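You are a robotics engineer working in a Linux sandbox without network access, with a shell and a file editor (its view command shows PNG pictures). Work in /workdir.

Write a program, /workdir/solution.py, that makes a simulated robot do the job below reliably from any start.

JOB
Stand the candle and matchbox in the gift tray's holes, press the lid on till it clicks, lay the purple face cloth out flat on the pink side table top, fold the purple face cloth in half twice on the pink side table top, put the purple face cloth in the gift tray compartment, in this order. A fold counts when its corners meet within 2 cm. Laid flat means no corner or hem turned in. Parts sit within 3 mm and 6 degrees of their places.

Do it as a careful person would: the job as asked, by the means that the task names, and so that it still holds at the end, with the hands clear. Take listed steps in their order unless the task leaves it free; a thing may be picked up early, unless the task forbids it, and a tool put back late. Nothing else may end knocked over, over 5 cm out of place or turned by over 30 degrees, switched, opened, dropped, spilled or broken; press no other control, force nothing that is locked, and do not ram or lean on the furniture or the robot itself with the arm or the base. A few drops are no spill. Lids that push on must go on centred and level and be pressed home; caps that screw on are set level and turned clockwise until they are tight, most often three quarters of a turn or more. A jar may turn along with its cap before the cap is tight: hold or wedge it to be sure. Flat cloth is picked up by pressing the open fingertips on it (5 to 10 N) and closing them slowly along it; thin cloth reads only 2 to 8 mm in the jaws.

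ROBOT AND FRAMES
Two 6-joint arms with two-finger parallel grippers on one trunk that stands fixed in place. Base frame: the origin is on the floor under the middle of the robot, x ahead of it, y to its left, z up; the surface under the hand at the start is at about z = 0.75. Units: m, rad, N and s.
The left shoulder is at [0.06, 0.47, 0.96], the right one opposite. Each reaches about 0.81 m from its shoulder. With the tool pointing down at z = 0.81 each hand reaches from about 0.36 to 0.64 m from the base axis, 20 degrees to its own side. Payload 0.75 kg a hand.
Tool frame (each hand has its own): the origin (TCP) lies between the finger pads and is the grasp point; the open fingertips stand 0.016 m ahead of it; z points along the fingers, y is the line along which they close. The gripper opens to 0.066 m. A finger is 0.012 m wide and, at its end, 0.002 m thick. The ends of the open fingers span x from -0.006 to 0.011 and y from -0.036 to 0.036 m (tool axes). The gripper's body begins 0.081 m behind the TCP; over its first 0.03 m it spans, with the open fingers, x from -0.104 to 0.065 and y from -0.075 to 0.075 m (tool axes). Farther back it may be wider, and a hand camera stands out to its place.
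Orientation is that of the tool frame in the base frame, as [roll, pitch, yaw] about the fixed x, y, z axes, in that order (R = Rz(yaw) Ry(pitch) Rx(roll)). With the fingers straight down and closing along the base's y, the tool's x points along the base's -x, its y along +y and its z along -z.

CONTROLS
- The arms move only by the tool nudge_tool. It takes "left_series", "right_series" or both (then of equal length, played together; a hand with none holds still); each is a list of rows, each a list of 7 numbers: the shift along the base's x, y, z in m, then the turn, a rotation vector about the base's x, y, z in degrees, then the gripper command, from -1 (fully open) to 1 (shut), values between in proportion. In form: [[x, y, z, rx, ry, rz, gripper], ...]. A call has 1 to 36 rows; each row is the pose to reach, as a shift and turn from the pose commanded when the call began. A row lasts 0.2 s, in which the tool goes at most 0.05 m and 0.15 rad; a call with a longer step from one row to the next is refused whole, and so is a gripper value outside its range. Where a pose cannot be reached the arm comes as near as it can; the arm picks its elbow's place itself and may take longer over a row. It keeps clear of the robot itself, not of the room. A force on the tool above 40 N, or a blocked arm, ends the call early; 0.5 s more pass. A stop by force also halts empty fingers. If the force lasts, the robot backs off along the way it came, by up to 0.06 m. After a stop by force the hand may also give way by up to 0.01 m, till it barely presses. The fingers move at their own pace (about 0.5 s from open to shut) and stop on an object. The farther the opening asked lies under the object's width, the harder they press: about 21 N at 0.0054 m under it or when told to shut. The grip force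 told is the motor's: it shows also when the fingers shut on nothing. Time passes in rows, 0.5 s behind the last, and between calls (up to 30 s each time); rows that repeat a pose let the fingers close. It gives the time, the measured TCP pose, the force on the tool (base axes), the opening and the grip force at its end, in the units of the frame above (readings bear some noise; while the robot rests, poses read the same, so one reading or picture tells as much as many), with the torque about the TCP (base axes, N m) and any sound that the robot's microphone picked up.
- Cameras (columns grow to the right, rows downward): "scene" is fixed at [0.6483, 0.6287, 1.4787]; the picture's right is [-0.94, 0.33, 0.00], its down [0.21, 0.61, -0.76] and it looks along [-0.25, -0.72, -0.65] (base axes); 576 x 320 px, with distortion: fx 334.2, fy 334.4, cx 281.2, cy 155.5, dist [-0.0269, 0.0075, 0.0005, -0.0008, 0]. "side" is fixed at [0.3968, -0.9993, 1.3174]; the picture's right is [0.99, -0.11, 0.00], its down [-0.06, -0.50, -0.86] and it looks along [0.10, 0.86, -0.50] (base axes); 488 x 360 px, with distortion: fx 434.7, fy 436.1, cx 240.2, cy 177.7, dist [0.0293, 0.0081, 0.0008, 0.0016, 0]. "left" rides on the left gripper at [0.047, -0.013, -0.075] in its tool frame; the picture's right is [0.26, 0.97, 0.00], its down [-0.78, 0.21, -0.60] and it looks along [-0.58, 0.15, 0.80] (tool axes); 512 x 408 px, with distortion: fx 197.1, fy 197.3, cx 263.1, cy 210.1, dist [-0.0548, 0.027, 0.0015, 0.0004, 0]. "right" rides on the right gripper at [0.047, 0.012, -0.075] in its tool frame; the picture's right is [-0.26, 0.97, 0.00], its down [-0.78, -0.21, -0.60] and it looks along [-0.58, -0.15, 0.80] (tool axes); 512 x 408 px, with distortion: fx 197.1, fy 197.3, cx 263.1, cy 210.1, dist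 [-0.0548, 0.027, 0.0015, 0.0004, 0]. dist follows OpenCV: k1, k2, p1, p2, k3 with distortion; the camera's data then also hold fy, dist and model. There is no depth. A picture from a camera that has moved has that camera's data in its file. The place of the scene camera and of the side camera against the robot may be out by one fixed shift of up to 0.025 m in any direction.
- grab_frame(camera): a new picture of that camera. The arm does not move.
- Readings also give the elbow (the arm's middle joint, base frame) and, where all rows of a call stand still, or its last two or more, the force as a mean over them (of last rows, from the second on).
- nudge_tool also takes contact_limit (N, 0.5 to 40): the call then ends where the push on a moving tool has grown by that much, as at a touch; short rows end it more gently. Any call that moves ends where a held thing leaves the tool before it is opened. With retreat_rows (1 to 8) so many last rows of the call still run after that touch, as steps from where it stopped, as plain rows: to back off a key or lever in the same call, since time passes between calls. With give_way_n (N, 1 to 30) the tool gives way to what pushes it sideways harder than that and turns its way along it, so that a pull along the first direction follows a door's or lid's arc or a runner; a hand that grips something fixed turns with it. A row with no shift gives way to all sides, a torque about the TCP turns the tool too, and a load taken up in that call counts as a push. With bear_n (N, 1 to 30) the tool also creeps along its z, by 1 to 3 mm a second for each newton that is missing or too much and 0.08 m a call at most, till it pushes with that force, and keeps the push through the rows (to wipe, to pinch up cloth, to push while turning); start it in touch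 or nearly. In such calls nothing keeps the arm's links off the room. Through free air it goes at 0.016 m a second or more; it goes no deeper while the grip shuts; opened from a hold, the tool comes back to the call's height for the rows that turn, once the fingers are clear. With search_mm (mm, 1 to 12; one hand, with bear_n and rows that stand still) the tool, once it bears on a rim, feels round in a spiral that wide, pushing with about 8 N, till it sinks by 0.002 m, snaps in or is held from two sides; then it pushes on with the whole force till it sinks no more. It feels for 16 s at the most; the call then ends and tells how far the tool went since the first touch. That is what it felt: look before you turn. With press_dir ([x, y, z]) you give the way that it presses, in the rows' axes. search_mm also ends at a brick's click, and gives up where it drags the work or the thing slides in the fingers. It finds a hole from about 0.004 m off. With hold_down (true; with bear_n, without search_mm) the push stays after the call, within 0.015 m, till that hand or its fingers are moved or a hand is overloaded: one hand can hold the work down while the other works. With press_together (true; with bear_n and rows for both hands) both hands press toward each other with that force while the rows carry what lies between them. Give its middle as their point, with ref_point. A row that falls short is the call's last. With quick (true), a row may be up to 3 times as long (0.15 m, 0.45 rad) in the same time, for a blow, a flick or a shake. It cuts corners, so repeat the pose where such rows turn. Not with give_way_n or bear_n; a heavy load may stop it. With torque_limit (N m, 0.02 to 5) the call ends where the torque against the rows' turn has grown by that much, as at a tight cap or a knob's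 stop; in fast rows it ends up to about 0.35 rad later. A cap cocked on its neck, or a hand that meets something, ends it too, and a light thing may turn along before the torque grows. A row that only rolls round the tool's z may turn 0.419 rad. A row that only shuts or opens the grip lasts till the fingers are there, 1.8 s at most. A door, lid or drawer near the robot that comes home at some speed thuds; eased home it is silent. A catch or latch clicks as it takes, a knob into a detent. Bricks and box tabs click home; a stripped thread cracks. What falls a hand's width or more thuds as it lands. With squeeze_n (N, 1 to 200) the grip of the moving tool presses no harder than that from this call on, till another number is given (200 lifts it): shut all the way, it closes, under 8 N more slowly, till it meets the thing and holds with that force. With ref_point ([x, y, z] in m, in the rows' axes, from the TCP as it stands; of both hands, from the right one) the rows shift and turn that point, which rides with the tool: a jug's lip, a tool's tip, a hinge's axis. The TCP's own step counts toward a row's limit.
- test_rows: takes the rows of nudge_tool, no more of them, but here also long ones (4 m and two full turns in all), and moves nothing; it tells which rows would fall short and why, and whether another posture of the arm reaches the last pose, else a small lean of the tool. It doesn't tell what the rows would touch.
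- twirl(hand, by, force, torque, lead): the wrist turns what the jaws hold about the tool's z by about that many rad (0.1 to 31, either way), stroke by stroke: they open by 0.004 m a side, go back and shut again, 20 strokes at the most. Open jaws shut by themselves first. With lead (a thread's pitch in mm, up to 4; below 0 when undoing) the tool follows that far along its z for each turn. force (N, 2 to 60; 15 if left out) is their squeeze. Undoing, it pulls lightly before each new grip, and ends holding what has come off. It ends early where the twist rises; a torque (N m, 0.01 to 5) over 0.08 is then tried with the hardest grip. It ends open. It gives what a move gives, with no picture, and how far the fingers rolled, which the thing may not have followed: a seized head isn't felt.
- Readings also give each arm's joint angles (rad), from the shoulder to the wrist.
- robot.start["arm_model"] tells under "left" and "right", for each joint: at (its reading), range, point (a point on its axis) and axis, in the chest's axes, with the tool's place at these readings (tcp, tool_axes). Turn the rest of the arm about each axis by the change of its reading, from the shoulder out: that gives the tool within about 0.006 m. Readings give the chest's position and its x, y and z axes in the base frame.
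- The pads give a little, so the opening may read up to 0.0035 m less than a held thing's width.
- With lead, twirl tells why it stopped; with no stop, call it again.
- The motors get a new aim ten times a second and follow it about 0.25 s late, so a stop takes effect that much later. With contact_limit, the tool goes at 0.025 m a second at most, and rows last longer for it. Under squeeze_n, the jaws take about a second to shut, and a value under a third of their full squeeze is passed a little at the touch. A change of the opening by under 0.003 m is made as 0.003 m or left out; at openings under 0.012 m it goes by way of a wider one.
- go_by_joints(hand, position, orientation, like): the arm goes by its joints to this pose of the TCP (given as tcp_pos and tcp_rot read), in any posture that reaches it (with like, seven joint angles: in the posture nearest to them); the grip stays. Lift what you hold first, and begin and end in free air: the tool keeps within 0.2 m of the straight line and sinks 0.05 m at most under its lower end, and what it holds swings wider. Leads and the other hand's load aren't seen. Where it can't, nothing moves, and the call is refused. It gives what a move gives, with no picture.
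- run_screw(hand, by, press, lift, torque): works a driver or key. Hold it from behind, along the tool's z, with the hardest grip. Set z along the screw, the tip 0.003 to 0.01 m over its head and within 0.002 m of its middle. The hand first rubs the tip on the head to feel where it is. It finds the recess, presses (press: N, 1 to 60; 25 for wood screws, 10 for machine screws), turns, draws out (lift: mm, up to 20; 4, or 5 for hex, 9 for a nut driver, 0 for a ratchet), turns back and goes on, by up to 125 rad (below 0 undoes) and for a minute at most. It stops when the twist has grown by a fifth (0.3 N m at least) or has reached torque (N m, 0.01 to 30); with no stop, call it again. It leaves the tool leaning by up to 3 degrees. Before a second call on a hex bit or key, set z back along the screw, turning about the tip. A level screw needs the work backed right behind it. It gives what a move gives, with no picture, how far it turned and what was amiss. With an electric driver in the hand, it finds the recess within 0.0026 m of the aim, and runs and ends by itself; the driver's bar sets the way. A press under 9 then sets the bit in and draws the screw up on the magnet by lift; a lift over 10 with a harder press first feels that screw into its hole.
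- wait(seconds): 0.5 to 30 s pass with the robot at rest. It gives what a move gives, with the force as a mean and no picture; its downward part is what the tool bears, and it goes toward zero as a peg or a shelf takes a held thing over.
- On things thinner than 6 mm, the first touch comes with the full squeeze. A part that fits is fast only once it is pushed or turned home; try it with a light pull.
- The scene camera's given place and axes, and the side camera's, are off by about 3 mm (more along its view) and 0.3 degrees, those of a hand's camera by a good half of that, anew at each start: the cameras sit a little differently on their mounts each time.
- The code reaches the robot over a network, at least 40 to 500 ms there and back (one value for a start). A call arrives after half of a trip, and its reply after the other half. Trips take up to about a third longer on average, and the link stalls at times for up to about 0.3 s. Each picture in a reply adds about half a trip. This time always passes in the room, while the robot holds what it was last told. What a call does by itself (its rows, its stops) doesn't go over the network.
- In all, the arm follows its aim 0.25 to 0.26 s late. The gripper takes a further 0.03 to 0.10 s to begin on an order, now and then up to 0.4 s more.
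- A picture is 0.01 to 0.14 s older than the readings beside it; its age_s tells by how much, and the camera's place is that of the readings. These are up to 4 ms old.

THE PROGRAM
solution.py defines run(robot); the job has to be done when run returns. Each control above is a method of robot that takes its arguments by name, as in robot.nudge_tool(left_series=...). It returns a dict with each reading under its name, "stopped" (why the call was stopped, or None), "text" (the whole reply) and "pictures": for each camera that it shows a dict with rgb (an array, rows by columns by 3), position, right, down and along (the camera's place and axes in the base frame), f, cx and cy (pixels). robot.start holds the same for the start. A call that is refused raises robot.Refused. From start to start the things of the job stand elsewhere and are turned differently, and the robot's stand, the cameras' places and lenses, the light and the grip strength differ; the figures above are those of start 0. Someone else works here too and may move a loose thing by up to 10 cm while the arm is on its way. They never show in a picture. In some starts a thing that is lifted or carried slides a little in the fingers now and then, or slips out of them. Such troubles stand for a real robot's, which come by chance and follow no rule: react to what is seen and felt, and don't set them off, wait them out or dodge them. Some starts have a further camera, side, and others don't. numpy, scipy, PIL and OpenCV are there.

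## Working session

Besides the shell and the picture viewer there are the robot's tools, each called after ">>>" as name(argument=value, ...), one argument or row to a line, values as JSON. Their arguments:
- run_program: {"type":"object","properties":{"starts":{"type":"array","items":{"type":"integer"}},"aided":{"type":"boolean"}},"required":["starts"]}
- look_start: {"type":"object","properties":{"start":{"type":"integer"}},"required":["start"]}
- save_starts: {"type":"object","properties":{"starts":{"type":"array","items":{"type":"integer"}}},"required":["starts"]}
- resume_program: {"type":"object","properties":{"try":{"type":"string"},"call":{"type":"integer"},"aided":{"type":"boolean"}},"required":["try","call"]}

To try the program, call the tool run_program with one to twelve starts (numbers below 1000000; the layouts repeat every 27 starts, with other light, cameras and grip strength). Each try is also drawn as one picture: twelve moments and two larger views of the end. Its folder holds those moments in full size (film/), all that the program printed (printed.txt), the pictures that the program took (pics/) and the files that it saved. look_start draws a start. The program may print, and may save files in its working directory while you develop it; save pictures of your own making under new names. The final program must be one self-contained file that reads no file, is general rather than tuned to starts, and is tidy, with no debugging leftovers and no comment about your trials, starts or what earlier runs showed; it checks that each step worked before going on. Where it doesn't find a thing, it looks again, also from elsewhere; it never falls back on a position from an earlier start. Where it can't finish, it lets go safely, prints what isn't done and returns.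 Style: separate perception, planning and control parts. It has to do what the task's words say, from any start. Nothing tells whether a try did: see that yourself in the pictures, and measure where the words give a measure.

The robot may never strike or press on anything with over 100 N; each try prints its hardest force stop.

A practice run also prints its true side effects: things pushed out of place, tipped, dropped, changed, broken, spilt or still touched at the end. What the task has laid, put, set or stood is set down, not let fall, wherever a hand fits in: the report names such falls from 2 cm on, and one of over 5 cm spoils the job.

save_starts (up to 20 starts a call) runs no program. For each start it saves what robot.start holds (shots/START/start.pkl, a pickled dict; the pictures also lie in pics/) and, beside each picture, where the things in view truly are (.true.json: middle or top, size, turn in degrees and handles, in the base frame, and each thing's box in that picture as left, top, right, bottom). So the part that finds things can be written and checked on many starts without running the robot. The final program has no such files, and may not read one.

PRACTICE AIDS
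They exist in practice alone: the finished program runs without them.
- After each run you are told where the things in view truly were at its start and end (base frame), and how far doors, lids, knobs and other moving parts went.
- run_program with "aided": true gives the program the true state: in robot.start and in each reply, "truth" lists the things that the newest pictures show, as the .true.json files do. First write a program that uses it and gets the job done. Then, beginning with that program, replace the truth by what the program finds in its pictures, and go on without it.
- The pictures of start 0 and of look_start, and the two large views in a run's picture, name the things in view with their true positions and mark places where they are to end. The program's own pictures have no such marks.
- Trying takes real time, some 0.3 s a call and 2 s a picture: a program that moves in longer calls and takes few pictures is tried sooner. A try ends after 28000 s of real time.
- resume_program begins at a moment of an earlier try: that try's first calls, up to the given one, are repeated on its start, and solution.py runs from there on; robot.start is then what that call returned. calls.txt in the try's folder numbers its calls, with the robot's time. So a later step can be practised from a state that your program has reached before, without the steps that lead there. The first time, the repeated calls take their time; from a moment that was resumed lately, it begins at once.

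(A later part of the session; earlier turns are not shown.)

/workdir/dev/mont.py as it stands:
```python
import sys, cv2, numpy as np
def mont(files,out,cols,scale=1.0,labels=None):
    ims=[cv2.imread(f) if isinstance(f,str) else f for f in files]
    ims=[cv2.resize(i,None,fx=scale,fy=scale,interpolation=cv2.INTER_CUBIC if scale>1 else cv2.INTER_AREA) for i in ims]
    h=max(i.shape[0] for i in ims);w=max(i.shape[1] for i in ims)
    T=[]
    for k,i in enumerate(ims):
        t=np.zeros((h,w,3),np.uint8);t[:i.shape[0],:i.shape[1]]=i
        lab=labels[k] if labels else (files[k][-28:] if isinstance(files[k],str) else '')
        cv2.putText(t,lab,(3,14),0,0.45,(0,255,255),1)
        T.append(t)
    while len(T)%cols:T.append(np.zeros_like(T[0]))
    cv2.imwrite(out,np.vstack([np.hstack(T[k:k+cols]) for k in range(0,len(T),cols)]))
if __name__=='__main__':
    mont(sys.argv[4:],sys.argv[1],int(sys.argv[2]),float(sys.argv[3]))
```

>>> run_program(
  starts=[0,8,2],
  aided=true,
)

```text
start 0: the program ran to its end; ended at 96 s after 75 calls; force stops 0; side effects: none; picture: runs/004_start0/film.png
truly, at the start (base frame, m): lavender tin candle middle [0.584, -0.228, 0.776], turned -41.0 degrees; teal matchbox middle [0.33, -0.478, 0.768], turned 66.0 degrees; gold tin lid middle [0.432, -0.414, 0.758], turned -152.0 degrees; purple face cloth middle [0.615, -0.498, 0.77], its own corners [[0.635, -0.425, 0.756], [0.559, -0.487, 0.753], [0.598, -0.641, 0.753], [0.712, -0.435, 0.754]], 36% lying open; pink side table top top [0.533, -0.058, 0.75], turned -90.0 degrees; gift tray compartment top [0.412, -0.141, 0.755], turned -90.0 degrees; wooden gift tray middle [0.412, -0.18, 0.762], turned -90.0 degrees; toy frog middle [0.702, 0.053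, 0.814], turned -104.0 degrees
truly, at the end (base frame, m): lavender tin candle middle [0.584, -0.228, 0.776], turned -41.0 degrees; teal matchbox middle [0.33, -0.478, 0.768], turned 66.0 degrees; gold tin lid middle [0.432, -0.414, 0.758], turned -152.0 degrees; purple face cloth middle [0.615, -0.498, 0.77], its own corners [[0.635, -0.425, 0.756], [0.559, -0.487, 0.753], [0.598, -0.641, 0.753], [0.712, -0.435, 0.754]], 36% lying open; pink side table top top [0.533, -0.058, 0.75], turned -90.0 degrees; gift tray compartment top [0.412, -0.141, 0.755], turned -90.0 degrees; small film bag middle [0.493, 0.506, 0.752]; curled wax shaving middle [0.419, 0.566, 0.751], turned 38.0 degrees; pink glass bead middle [0.444, 0.567, 0.757], turned -50.0 degrees; purple glass bead middle [0.478, 0.574, 0.756], turned 50.0 degrees; green glass bead middle [0.463, 0.587, 0.756], turned -10.0 degrees; green resin bow middle [0.444, 0.593, 0.752], turned -110.0 degrees; black resin bow middle [0.495, 0.586, 0.752], turned 10.0 degrees; brown resin bow middle [0.458, 0.61, 0.752], turned -15.0 degrees; candle tin middle [0.337, 0.639, 0.763], turned -90.0 degrees; snow globe middle [0.669, 0.475, 0.894], turned -90.0 degrees
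truly, parts that move: pink table drawer slides from 0 (shut) to 210 (open) mm: 0 at the start, 0 to 0 on the way, 0 at the end; clear craft case lid turns from 0 (shut) to 170 (open) degrees: -0 at the start, -0 to -0 on the way, -0 at the end; bright pink case lid turns from 0 (shut) to 170 (open) degrees: 0 at the start, 0 to 0 on the way, 0 at the end; pale pink case lid turns from 0 (shut) to 170 (open) degrees: 0 at the start, 0 to 0 on the way, 0 at the end; upper organiser drawer slides from 0 (shut) to 62 (open) mm: 0 at the start, 0 to 0 on the way, 0 at the end
[1.0, 1.3, -0.2] w 0.066
right -> [ 0.42 -0.18  0.88] real/sim (0.9, 2.3) err [-1.5 -4.3 -0.4] [ 0.2 -0.   0.5] F [-4.0, -3.3, 0.7] w 0.066
right -> [ 0.42 -0.08  0.88] real/sim (0.9, 2.4) err [2.6 1.5 1.3] [-0.5 -0.1  0.1] F [-2.3, -3.3, 0.6] w 0.066
right -> [ 0.45 -0.08  0.88] real/sim (1.0, 2.4) err [ -1.9   0.8 -11.1] [-0.6  0.9 -0.1] F [4.3, 6.0, -2.5] w 0.066
right -> [ 0.5  -0.05  0.88] real/sim (0.9, 2.3) err [-3.3 -1.3  6.3] [ 0.3 -0.2  0.5] F [-4.1, -3.8, 0.6] w 0.066
right -> [ 0.55 -0.15  0.9 ] real/sim (0.8, 2.1) err [  3.1  -1.1 -16. ] [-0.2  1.  -0.2] F [0.2, 0.4, -3.2] w 0.066
right -> [ 0.55 -0.3   0.95] real/sim (1.0, 2.7) err [2.7 2.6 5.7] [ 0.2 -0.2 -0. ] F [0.0, 1.0, -1.7] w 0.066
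right -> [ 0.45 -0.3   1.03] real/sim (1.0, 2.4) err [3.8 0.4 7.3] [-0.2 -0.6 -0. ] F [0.9, -1.0, -2.7] w 0.066
right -> [ 0.45 -0.45  1.03] real/sim (0.9, 2.4) err [0.7 0.6 3.3] [ 0.6 -0.3 -0.2] F [6.1, 0.4, 2.2] w 0.066
right -> [ 0.35 -0.45  1.  ] real/sim (0.8, 2.2) err [-0.3 -1.   7.2] [ 0.2 -0.3  0.5] F [2.9, -0.7, 1.5] w 0.066
left -> [0.36 0.15 0.95] real/sim (0.9, 2.3) err [-3.7  3.8  1.6] [0.5 0.5 0.4] F [-4.1, 2.7, -0.4] w 0.066
left -> [0.36 0.05 0.95] real/sim (0.8, 2.2) err [ 3.1 -1.  -1.9] [-0.1 -0.2 -0.7] F [-4.8, 6.6, -2.3] w 0.066
left -> [0.42 0.03 0.95] real/sim (0.7, 2.0) err [-1.2 -0.7 -3.5] [0.5 0.1 0.5] F [-6.1, 7.4, -1.2] w 0.066
left -> [0.42 0.03 0.88] real/sim (0.7, 2.0) err [ -2.8   0.2 -10. ] [ 0.6  0.4 -0.1] F [7.9, -10.5, -1.0] w 0.066
left -> [0.42 0.03 0.88] real/sim (1.1, 2.9) err [ 0.3 -0.2  4.2] [-1.   1.5  0.2] F [-4.7, 4.6, -2.1] w 0.066
left -> [0.42 0.03 0.88] real/sim (1.6, 4.0) err [5.2 3.5 6.8] [ 2.3 -0.9 -0.5] F [-6.8, 8.3, -1.1] w 0.066
left -> [ 0.42 -0.05  0.88] real/sim (1.3, 3.3) err [ 0.4 -1.6 -8.8] [0.2 1.3 0.5] F [5.8, -6.6, -0.3] w 0.066
left -> [ 0.42 -0.12  0.88] real/sim (0.8, 2.2) err [-2.4  2.7  4.7] [ 0.3  0.1 -0.8] F [-5.7, 9.7, -0.1] w 0.066
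left -> [0.5  0.02 0.88] real/sim (1.0, 2.8) err [-0.2 -3.9 -9.5] [-0.6  0.2  0.1] F [8.3, -8.7, -1.7] w 0.066
left -> [0.5  0.12 0.9 ] real/sim (0.8, 2.3) err [-1.7 -0.2  2.2] [-0.   0.5  0.2] F [-2.4, 1.5, -2.3] w 0.066
left -> [0.42 0.15 1.  ] real/sim (0.9, 2.4) err [ 7.5 -2.3  6.6] [-0.6 -0.5  0.1] F [6.1, -5.3, 2.1] w 0.066
left -> [0.42 0.3  1.  ] real/sim (0.9, 2.4) err [-2.2 -1.8  5.9] [-0.5  0.1 -0.3] F [5.5, -2.8, 1.8] w 0.066
left -> [0.35 0.35 0.95] real/sim (0.9, 2.2) err [ 0.2 -1.7  4.7] [-0.5 -0.1 -0.3] F [3.7, -2.1, 0.0] w 0.066
real total 63

start 8: the program ran to its end; ended at 67 s after 75 calls; force stops 0; side effects: none; picture: runs/004_start8/film.png
truly, at the start (base frame, m): lavender tin candle middle [0.396, -0.38, 0.776], turned -14.0 degrees; teal matchbox middle [0.302, -0.418, 0.768], turned 175.0 degrees; gold tin lid middle [0.561, -0.233, 0.758], turned -83.0 degrees; purple face cloth middle [0.542, -0.493, 0.773], its own corners [[0.547, -0.416, 0.753], [0.497, -0.501, 0.753], [0.57, -0.63, 0.753], [0.622, -0.419, 0.755]], 32% lying open; pink side table top top [0.483, -0.058, 0.75], turned -90.0 degrees; gift tray compartment top [0.362, -0.141, 0.755], turned -90.0 degrees; wooden gift tray middle [0.362, -0.18, 0.762], turned -90.0 degrees; toy frog middle [0.652, 0.053, 0.814], turned -104.0 degrees; toy mouse middle [0.658, 0.104, 0.803], turned -104.0 degrees; toy duck middle [0.66, 0.138, 0.792], turned -98.0 degrees; toy owl middle [0.712, 0.051, 0.846], turned -104.0 degrees; toy crab middle [0.648, 0.176, 0.797], turned -98.0 degrees; toy pig middle [0.711, 0.099, 0.847], turned -104.0 degrees; clear display stand middle [0.684, 0.126, 0.783], turned -90.0 degrees; toy lamb middle [0.648, 0.212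, 0.796], turned -98.0 degrees; toy chick middle [0.712, 0.148, 0.847], turned -104.0 degrees
truly, at the end (base frame, m): lavender tin candle middle [0.396, -0.38, 0.776], turned -14.0 degrees; teal matchbox middle [0.302, -0.418, 0.768], turned 175.0 degrees; gold tin lid middle [0.561, -0.233, 0.758], turned -83.0 degrees; purple face cloth middle [0.542, -0.493, 0.773], its own corners [[0.547, -0.416, 0.753], [0.497, -0.501, 0.753], [0.57, -0.63, 0.753], [0.622, -0.419, 0.755]], 32% lying open; pink side table top top [0.483, -0.058, 0.75], turned -90.0 degrees; gift tray compartment top [0.362, -0.141, 0.755], turned -90.0 degrees; small film bag middle [0.443, 0.506, 0.752]; pink table drawer middle [0.377, 0.387, 0.675], slid to 0.0 (shut 0.0, open 0.21); pink glass bead middle [0.394, 0.567, 0.757], turned -50.0 degrees; snow globe middle [0.619, 0.475, 0.894], turned -90.0 degrees; purple glass bead middle [0.428, 0.574, 0.756], turned 50.0 degrees; boxed eraser middle [0.606, 0.356, 0.782], turned -94.0 degrees; clear craft case lid middle [0.631, 0.341, 0.82], turned to -0.0 degrees (shut 0.0, open 170.0); green glass bead middle [0.413, 0.587, 0.756], turned -10.0 degrees; pink bauble middle [0.605, 0.28, 0.785], turned -90.0 degrees; black resin bow middle [0.445, 0.586, 0.752], turned 10.0 degrees
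truly, parts that move: clear craft case lid turns from 0 (shut) to 170 (open) degrees: -0 at the start, -0 to -0 on the way, -0 at the end; bright pink case lid turns from 0 (shut) to 170 (open) degrees: 0 at the start, 0 to 0 on the way, 0 at the end; pale pink case lid turns from 0 (shut) to 170 (open) degrees: 0 at the start, 0 to 0 on the way, 0 at the end; pink table drawer slides from 0 (shut) to 210 (open) mm: 0 at the start, 0 to 0 on the way, 0 at the end; upper organiser drawer slides from 0 (shut) to 62 (open) mm: 0 at the start, 0 to 0 on the way, 0 at the end
w 0.066
right -> [ 0.42 -0.18  0.88] real/sim (0.7, 1.5) err [ 0.5 -4.7  3.2] [ 0.1 -0.4  0.4] F [-4.6, -4.0, 0.9] w 0.066
right -> [ 0.42 -0.08  0.88] real/sim (0.6, 1.5) err [ 1.9 -2.1 -4. ] [-0.6  0.1 -0. ] F [-5.0, -6.1, -0.1] w 0.066
right -> [ 0.45 -0.08  0.88] real/sim (0.8, 1.8) err [ -2.3   4.3 -10.3] [-0.5  1.3  0.2] F [3.7, 5.4, -1.0] w 0.066
right -> [ 0.5  -0.05  0.88] real/sim (0.7, 1.6) err [-2.5 -0.7 10. ] [ 0.5 -0.6  0.5] F [-3.5, -2.5, 1.8] w 0.066
right -> [ 0.55 -0.15  0.9 ] real/sim (0.8, 1.4) err [  0.3  -1.7 -15.8] [-0.7  0.8 -0.2] F [0.7, 0.4, -3.4] w 0.066
right -> [ 0.55 -0.3   0.95] real/sim (0.8, 1.9) err [3.9 5.3 5.7] [ 0.7 -0.5 -0.2] F [3.3, 1.3, -1.3] w 0.066
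right -> [ 0.45 -0.3   1.03] real/sim (0.7, 1.6) err [ 4.4 -2.8  2.7] [-0.2 -0.1 -0.1] F [0.6, 0.2, -2.9] w 0.066
right -> [ 0.45 -0.45  1.03] real/sim (0.7, 1.6) err [-0.2  1.4  6. ] [ 0.5 -0.4 -0.1] F [5.8, 0.9, 1.7] w 0.066
right -> [ 0.35 -0.45  1.  ] real/sim (0.6, 1.4) err [-0.8 -1.8  7.6] [ 0.1 -0.3  0.2] F [3.8, -0.3, 2.4] w 0.066
left -> [0.36 0.15 0.95] real/sim (0.8, 1.9) err [-1.4  3.8  2.2] [0.1 0.  0.2] F [-4.4, 3.4, -1.5] w 0.066
left -> [0.36 0.05 0.95] real/sim (0.7, 1.5) err [ 2.4 -2.5 -2.5] [ 0.2 -0.  -0.4] F [-4.0, 7.2, -1.6] w 0.066
left -> [0.42 0.03 0.95] real/sim (0.5, 1.4) err [ 0.  -0.2 -1.6] [ 0.2 -0.   0.7] F [-5.8, 8.3, -2.1] w 0.066
left -> [0.42 0.03 0.88] real/sim (0.5, 1.2) err [ -0.4   0.5 -11.8] [ 0.6  0.6 -0.3] F [7.6, -9.8, -0.1] w 0.066
left -> [0.42 0.03 0.88] real/sim (0.9, 2.0) err [-4.5 -1.1 -0.4] [-0.3  1.8 -0. ] F [-2.8, 2.5, -2.4] w 0.066
left -> [0.42 0.03 0.88] real/sim (1.3, 3.1) err [ 5.8  3.1 12. ] [ 2.4 -1.4 -0.4] F [-7.3, 10.2, -0.8] w 0.066
left -> [ 0.42 -0.05  0.88] real/sim (1.1, 2.5) err [ -0.8  -0.3 -13.6] [0.5 1.4 0.5] F [3.3, -4.6, -0.3] w 0.066
left -> [ 0.42 -0.12  0.88] real/sim (0.6, 1.5) err [-2.2  0.9  8. ] [-0.  -0.2 -0.5] F [-5.5, 9.5, 0.2] w 0.066
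left -> [0.5  0.02 0.88] real/sim (0.9, 2.1) err [ -1.7  -0.5 -10.2] [-0.1  0.5  0.1] F [6.1, -7.3, -1.3] w 0.066
left -> [0.5  0.12 0.9 ] real/sim (0.6, 1.4) err [ 3.7 -6.  16.1] [-1.2 -0.6 -0.1] F [-7.3, 6.3, -1.5] w 0.066
left -> [0.42 0.15 1.  ] real/sim (0.8, 1.6) err [ 6.1 -1.4 -5.1] [0.2 0.5 0.5] F [7.2, -5.0, 2.5] w 0.066
left -> [0.42 0.3  1.  ] real/sim (0.7, 1.7) err [-5.7  0.5  6.7] [-0.3 -0.1 -0.5] F [4.8, -3.6, 1.5] w 0.066
left -> [0.35 0.35 0.95] real/sim (0.6, 1.5) err [-0.9  0.1  6.3] [-0.4 -0.1 -0.5] F [4.1, -3.0, 0.5] w 0.066
real total 51

start 2: the program ran to its end; ended at 19 s after 23 calls; force stops 0; side effects: face cloth is still touched; picture: runs/004_start2/film.png
truly, at the start (base frame, m): lavender tin candle middle [0.577, -0.106, 0.776], turned 156.0 degrees; teal matchbox middle [0.417, -0.405, 0.768], turned 165.0 degrees; gold tin lid middle [0.588, -0.258, 0.758], turned 160.0 degrees; purple face cloth middle [0.511, -0.474, 0.771], its own corners [[0.517, -0.407, 0.753], [0.452, -0.481, 0.753], [0.551, -0.613, 0.753], [0.572, -0.386, 0.754]], 33% lying open; pink side table top top [0.533, -0.058, 0.75], turned -90.0 degrees; gift tray compartment top [0.412, -0.141, 0.755], turned -90.0 degrees; wooden gift tray middle [0.412, -0.18, 0.762], turned -90.0 degrees; toy frog middle [0.702, 0.053, 0.814], turned -104.0 degrees; toy mouse middle [0.708, 0.104, 0.803], turned -104.0 degrees; toy crab middle [0.698, 0.176, 0.797], turned -98.0 degrees; toy duck middle [0.71, 0.138, 0.792], turned -98.0 degrees; toy lamb middle [0.698, 0.212, 0.796], turned -98.0 degrees; toy owl middle [0.762, 0.051, 0.846], turned -104.0 degrees; toy pig middle [0.761, 0.099, 0.847], turned -104.0 degrees; pink bauble middle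 [0.655, 0.28, 0.785], turned -90.0 degrees; clear display stand middle [0.734, 0.126, 0.783], turned -90.0 degrees
truly, at the end (base frame, m): lavender tin candle middle [0.577, -0.106, 0.776], turned 156.0 degrees; teal matchbox middle [0.417, -0.405, 0.768], turned 165.0 degrees; gold tin lid middle [0.588, -0.258, 0.758], turned 160.0 degrees; purple face cloth middle [0.433, -0.423, 1.012], its own corners [[0.459, -0.371, 0.96], [0.426, -0.474, 0.837], [0.411, -0.413, 0.933], [0.456, -0.388, 1.145]], 18% lying open; pink side table top top [0.533, -0.058, 0.75], turned -90.0 degrees; gift tray compartment top [0.412, -0.141, 0.755], turned -90.0 degrees; pink table drawer middle [0.427, 0.387, 0.675], slid to 0.0 (shut 0.0, open 0.21); small film bag middle [0.494, 0.506, 0.752]; pink bauble middle [0.655, 0.28, 0.785], turned -90.0 degrees; clear craft case lid middle [0.681, 0.341, 0.82], turned to -0.0 degrees (shut 0.0, open 170.0); snow globe middle [0.67, 0.475, 0.894], turned -90.0 degrees; boxed eraser middle [0.656, 0.356, 0.782], turned -94.0 degrees; pink glass bead middle [0.444, 0.567, 0.757], turned -50.0 degrees; clear craft case middle [0.694, 0.341, 0.82], turned -90.0 degrees; bright pink case lid middle [0.718, 0.296, 0.847], turned to 0.0 degrees (shut 0.0, open 170.0); curled wax shaving middle [0.378, 0.579, 0.751], turned -2.0 degrees
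truly, parts that move: pink table drawer slides from 0 (shut) to 210 (open) mm: 0 at the start, 0 to 0 on the way, 0 at the end; clear craft case lid turns from 0 (shut) to 170 (open) degrees: -0 at the start, -0 to -0 on the way, -0 at the end; bright pink case lid turns from 0 (shut) to 170 (open) degrees: 0 at the start, 0 to 0 on the way, 0 at the end
rce: [-0.91, 0.46, -0.52]
left_wrist_torque: [0.01, -0.05, 0.02]
left_width: 0.066
left_finger_force: 0.0
left_joint angles: [0.483, 0.035, 0.0, 1.724, 0.021, 1.389, 0.133]
left_elbow: [0.1219, 0.4381, 1.258]
right_tcp_pos: [0.5633, -0.4115, 0.7702]
right_tcp_rot: [-3.129, 0.033, -2.786]
right_wrist_force: [-1.4, -0.7, 8.5]
right_mean force: [-1.99, -0.62, 8.31]
right_wrist_torque: [0.01, -0.1, 0.03]
right_width: 0.0042
right_finger_force: 32.9
right_joint angles: [0.117, 0.761, 0.0, 1.398, -0.005, 0.948, -0.236]
right_elbow: [0.3079, -0.4411, 1.136]
right joints allow a turn about the tool's z of: [3.142, -2.793]
chest position: [0.0001, 0.0001, 0.96]
chest axes: [[1.0, 0.0, 0.0001], [0.0, 1.0, -0.0001], [-0.0001, 0.0001, 1.0]]
right -> [ 0.533 -0.412  0.87 ] real/sim (2.6, 1.3) err [ -2.7  -3.2 -16.7] [-0.1  1.4 -0.3] F [6.0, -0.2, -1.3] w 0.0042
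{'name': 'purple face cloth', 'centre': [0.504, -0.47, 0.784], 'corners': [[0.581, -0.594, 0.753], [0.54, -0.394, 0.825], [0.45, -0.395, 0.76], [0.463, -0.531, 0.759]], 'top_z': 0.857, 'own_corners': [[0.514, -0.403, 0.757], [0.452, -0.481, 0.753], [0.581, -0.594, 0.753], [0.54, -0.394, 0.825]], 'lies_open': 0.28}
right -> [ 0.503 -0.412  0.97 ] real/sim (2.7, 1.5) err [-0.3 -1.8 -2.6] [-0.   1.2 -0.1] F [0.3, -0.8, -4.1] w 0.0042
{'name': 'purple face cloth', 'centre': [0.494, -0.444, 0.824], 'corners': [[0.515, -0.525, 0.771], [0.558, -0.357, 0.753], [0.458, -0.396, 0.755], [0.479, -0.533, 0.765]], 'top_z': 0.971, 'own_corners': [[0.508, -0.376, 0.755], [0.452, -0.488, 0.753], [0.558, -0.357, 0.753], [0.513, -0.394, 0.939]], 'lies_open': 0.2}
right -> [ 0.473 -0.412  1.07 ] real/sim (2.1, 1.6) err [4.7 0.3 2.1] [-0.1  0.1  0.2] F [0.4, -1.0, -2.9] w 0.0042
{'name': 'purple face cloth', 'centre': [0.458, -0.427, 0.913], 'corners': [[0.539, -0.403, 0.832], [0.393, -0.373, 0.862], [0.387, -0.457, 0.811], [0.51, -0.461, 0.788]], 'top_z': 1.076, 'own_corners': [[0.459, -0.376, 0.855], [0.448, -0.491, 0.753], [0.438, -0.416, 0.835], [0.488, -0.392, 1.045]], 'lies_open': 0.19}
right -> [ 0.443 -0.412  1.17 ] real/sim (2.3, 1.5) err [2.  3.6 2.3] [-0.  -0.6  0.3] F [-1.3, -0.8, -2.6] w 0.0042
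{'name': 'purple face cloth', 'centre': [0.424, -0.423, 1.012], 'corners': [[0.495, -0.41, 0.927], [0.368, -0.363, 0.956], [0.352, -0.44, 0.909], [0.47, -0.474, 0.888]], 'top_z': 1.176, 'own_corners': [[0.445, -0.372, 0.957], [0.408, -0.47, 0.838], [0.396, -0.415, 0.936], [0.456, -0.388, 1.145]], 'lies_open': 0.18}
real total 30
```

View /workdir/runs/004_start2/film.png

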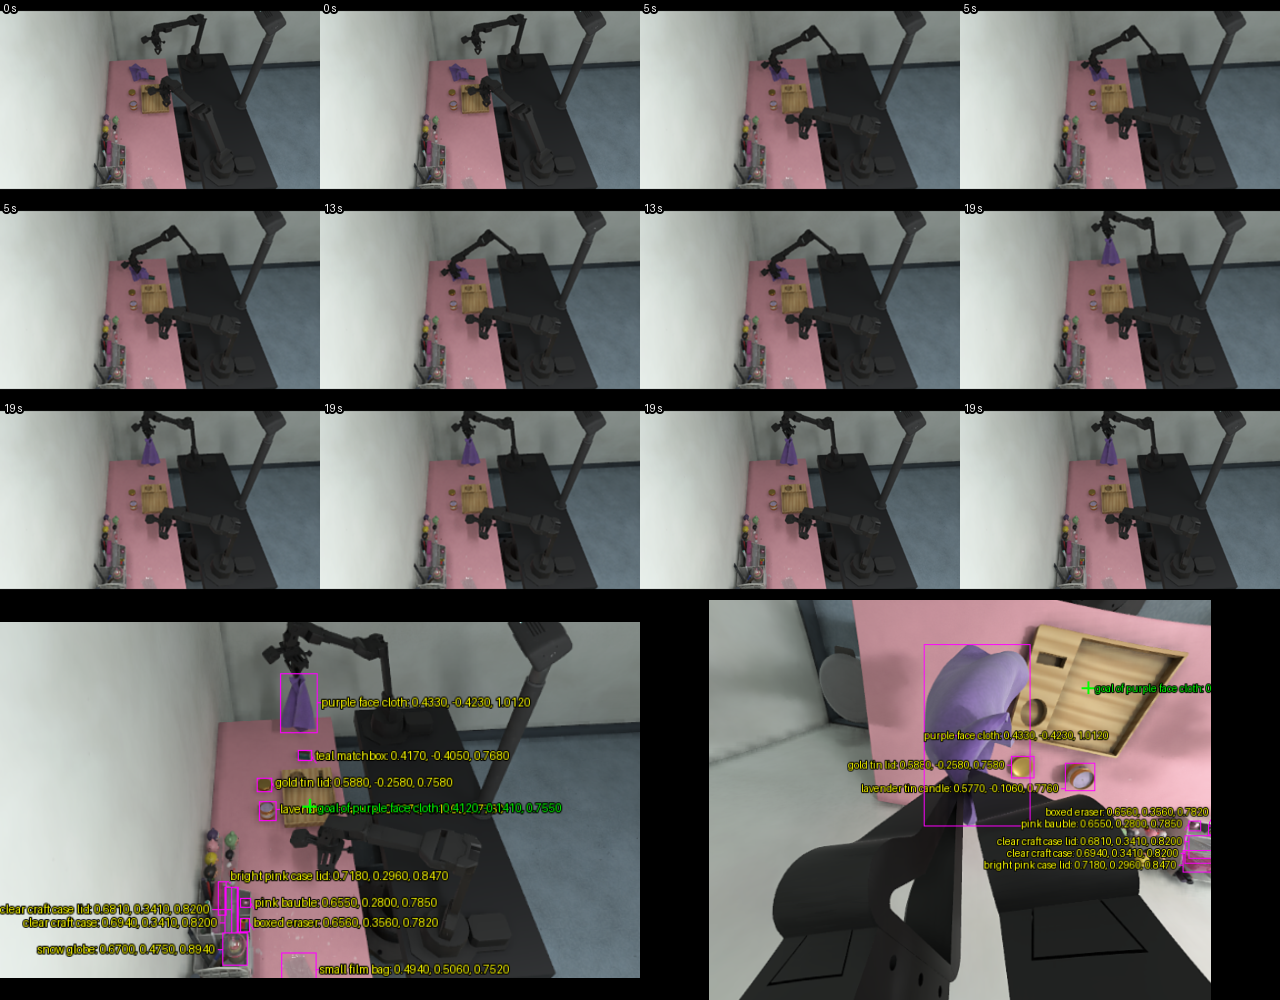

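```bash
cd /workdir && grep -v '^left_\|^chest\|elbow\|joint' runs/004_start2/printed.txt | sed -n 3,26p | cut -c1-330; python3 dev/mont.py dev/m.png 4 0.9 $(ls runs/004_start2/pics/*_right.png | sed -n 2,5p) $(ls runs/004_start2/pics/*_side.png | tail -2) $(ls runs/004_start2/pics/*_right.png | tail -2)
```

```text
right -> [ 0.555 -0.411  0.85 ] real/sim (1.0, 2.0) err [-8.  -0.1 -1. ] [ 0.1  0.4 -0.1] F [-6.1, -0.7, 0.2] w 0.066
right grip -0.3 real/sim (0.5, 1.2) w 0.0429 0.0 pos [0.5485, -0.4096, 0.8481] F [-4.1, 0.2, 0.6]
right -> [ 0.555 -0.411  0.79 ] real/sim (0.8, 1.0) err [1.2 1.5 1.4] [0.3 0.1 0.1] F [-2.8, -0.7, 1.6] w 0.0429
right -> [ 0.555 -0.411  0.79 ] real/sim (0.4, 0.8) err [3.4 0.5 0.9] [ 0.1 -0.6  0.2] F [1.9, 0.6, 0.6] w 0.0429
  STOPPED stopped in row 4 (right hand): the force on the tool changed by as much as was asked; the commanded pose now lies on the row's line, as far along as the tool got
right -> [ 0.555 -0.411  0.74 ] real/sim (2.0, 2.0) err [ 2.6 -0.2 30.6] [ 0.1 -0.7  0.1] F [2.7, -0.3, 2.9] w 0.0429
t: 9.0
right_tcp_pos: [0.5575, -0.4109, 0.7706]
right_tcp_rot: [-3.139, 0.012, -2.791]
right_wrist_force: [2.7, -0.3, 2.9]
right_wrist_torque: [0.01, 0.03, 0.0]
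right_width: 0.0429
right_finger_force: 0.1
stopped in row 4 (right hand): the force on the tool changed by as much as was asked; the commanded pose now lies on the row's line, as far along as the tool got
right grip 1 real/sim (6.5, 4.0) w 0.0042 32.9 pos [0.5633, -0.4115, 0.7702] F [-1.4, -0.7, 8.5]
t: 13.0
right_tcp_pos: [0.5633, -0.4115, 0.7702]
right_tcp_rot: [-3.129, 0.033, -2.786]
right_wrist_force: [-1.4, -0.7, 8.5]
right_mean force: [-1.99, -0.62, 8.31]
right_wrist_torque: [0.01, -0.1, 0.03]
right_width: 0.0042
right_finger_force: 32.9
right -> [ 0.533 -0.412  0.87 ] real/sim (2.6, 1.3) err [ -2.7  -3.2 -16.7] [-0.1  1.4 -0.3] F [6.0, -0.2, -1.3] w 0.0042
```

View /workdir/dev/m.png

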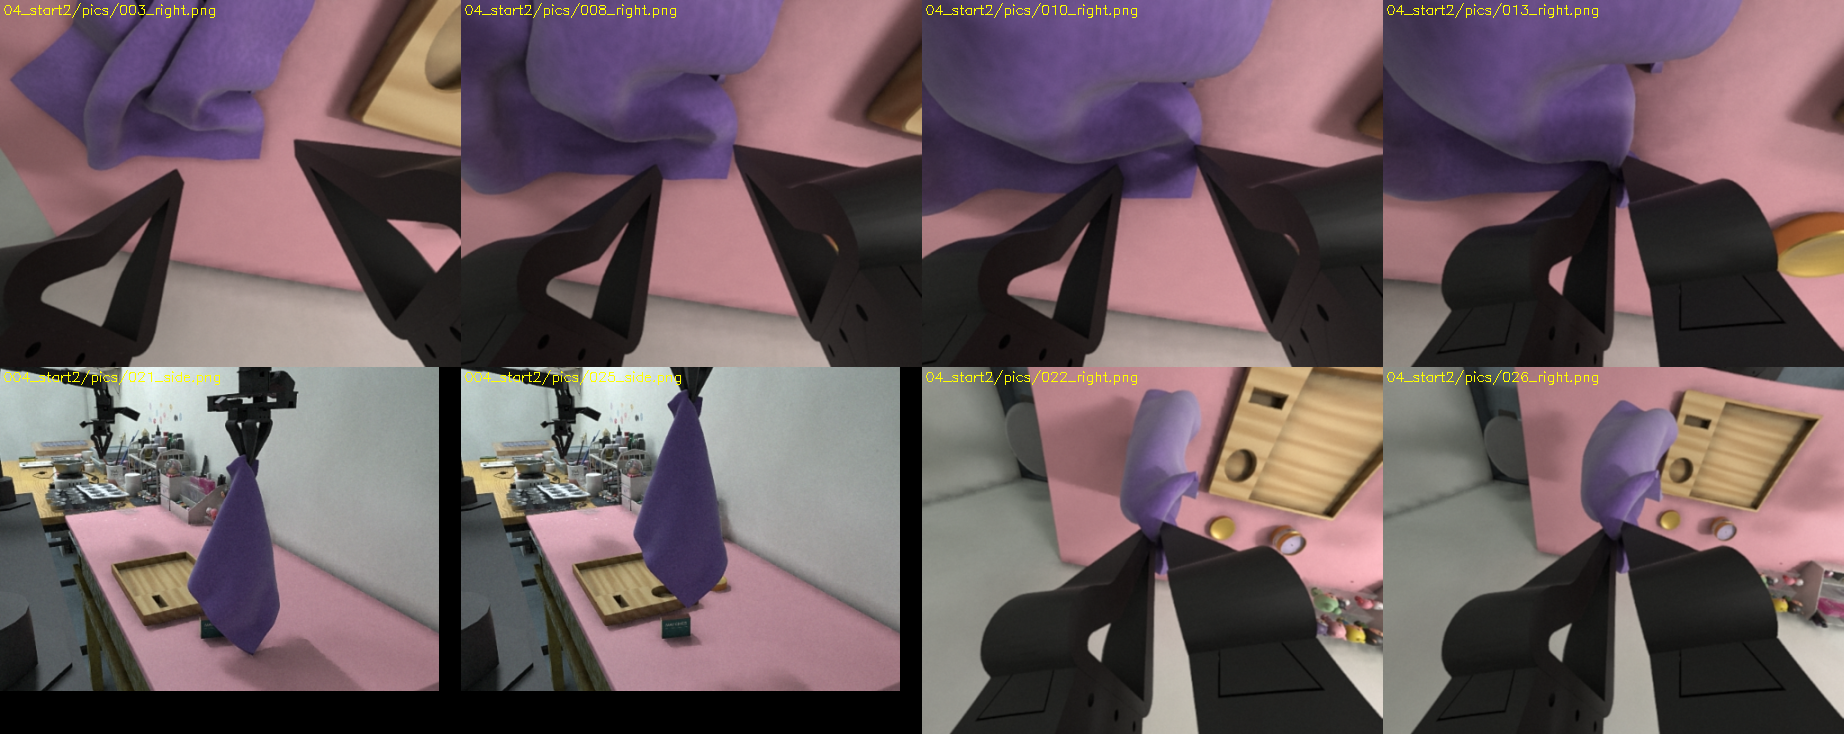

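```bash
cd /workdir && cat > dev/geo0.py <<'E'
import numpy as np, cv2, pickle
from scipy.spatial.transform import Rotation as Rot
from scipy.ndimage import map_coordinates, gaussian_filter1d
from scipy.optimize import least_squares
class Cam:
    def __init__(s,p):
        s.rgb=p['rgb']; s.K=np.array([[p['f'],0,p['cx']],[0,p['fy'],p['cy']],[0,0,1]]); s.d=np.array(p['dist'],float)
        s.R=Rot.from_matrix(np.array([p['right'],p['down'],p['along']]).T).as_matrix(); s.t=np.array(p['position'],float)
    def proj(s,P,R=None,t=None):
        R=s.R if R is None else R; t=s.t if t is None else t
        c=(np.atleast_2d(P)-t)@R; z=np.maximum(c[:,2],1e-3); x=c[:,0]/z;y=c[:,1]/z; r2=np.minimum(x*x+y*y,4); k1,k2,p1,p2,k3=s.d
        f=1+k1*r2+k2*r2*r2
        return np.c_[s.K[0,0]*(x*f+2*p1*x*y+p2*(r2+2*x*x))+s.K[0,2], s.K[1,1]*(y*f+p1*(r2+2*y*y)+2*p2*x*y)+s.K[1,2]]
    def ray(s,uv):
        n=cv2.undistortPointsIter(np.asarray(uv,float).reshape(-1,1,2),s.K,s.d,None,None,(3,30,1e-7)).reshape(-1,2)
        return np.c_[n,np.ones(len(n))]@s.R.T
    def hit(s,uv,z):
        r=s.ray(uv); return s.t+r*((z-s.t[2])/r[:,2])[:,None]
def seg(a,b,step=0.006,trim=0.004):
    a=np.array(a,float);b=np.array(b,float);L=np.linalg.norm(b-a);u=(b-a)/L
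    t=np.arange(trim,L-trim,step); return a+t[:,None]*u, np.tile(u,(len(t),1))
def feats(rgb):
    f=cv2.GaussianBlur(rgb.astype(np.float32),(0,0),0.7); s=f.sum(2)+30
    return {'wood':(f[...,1]-f[...,2])/s,'pink':(f[...,0]-f[...,1])/s,'lum':np.log(s),'max':f.max(2)}
E
cat > dev/t1.py <<'E'
import sys; sys.path.insert(0,'dev')
from geo0 import *
from mont import mont
log=pickle.load(open('runs/004_start0/log.pkl','rb'))
pics=[(r,m) for k,r,m in log if k=='pic']
out=[]
for i in (1,6,9,16):
    c=Cam(list(pics[i][0]['pictures'].values())[0])
    im=cv2.resize(c.rgb[...,::-1],None,fx=2,fy=2,interpolation=cv2.INTER_CUBIC)
    for z in (0.75,0.774):
      cs=[(0.31,-0.321,z),(0.514,-0.321,z),(0.514,-0.039,z),(0.31,-0.039,z)]
      for k in range(4):
        for u in c.proj(seg(cs[k],cs[(k+1)%4])[0]): cv2.circle(im,tuple(((u+.5)*2).astype(int)),1,(255,0,0),-1)
    cs=[(0.278,-0.663,.75),(0.788,-0.663,.75),(0.788,0.547,.75),(0.278,0.547,.75)]
    for k in range(4):
        for u in c.proj(seg(cs[k],cs[(k+1)%4])[0]): cv2.circle(im,tuple(((u+.5)*2).astype(int)),1,(0,255,0),-1)
    out.append(im[:620])
mont(out,'dev/m.png',2,0.95)
E
python3 dev/t1.py
```

```text
(no output)
```

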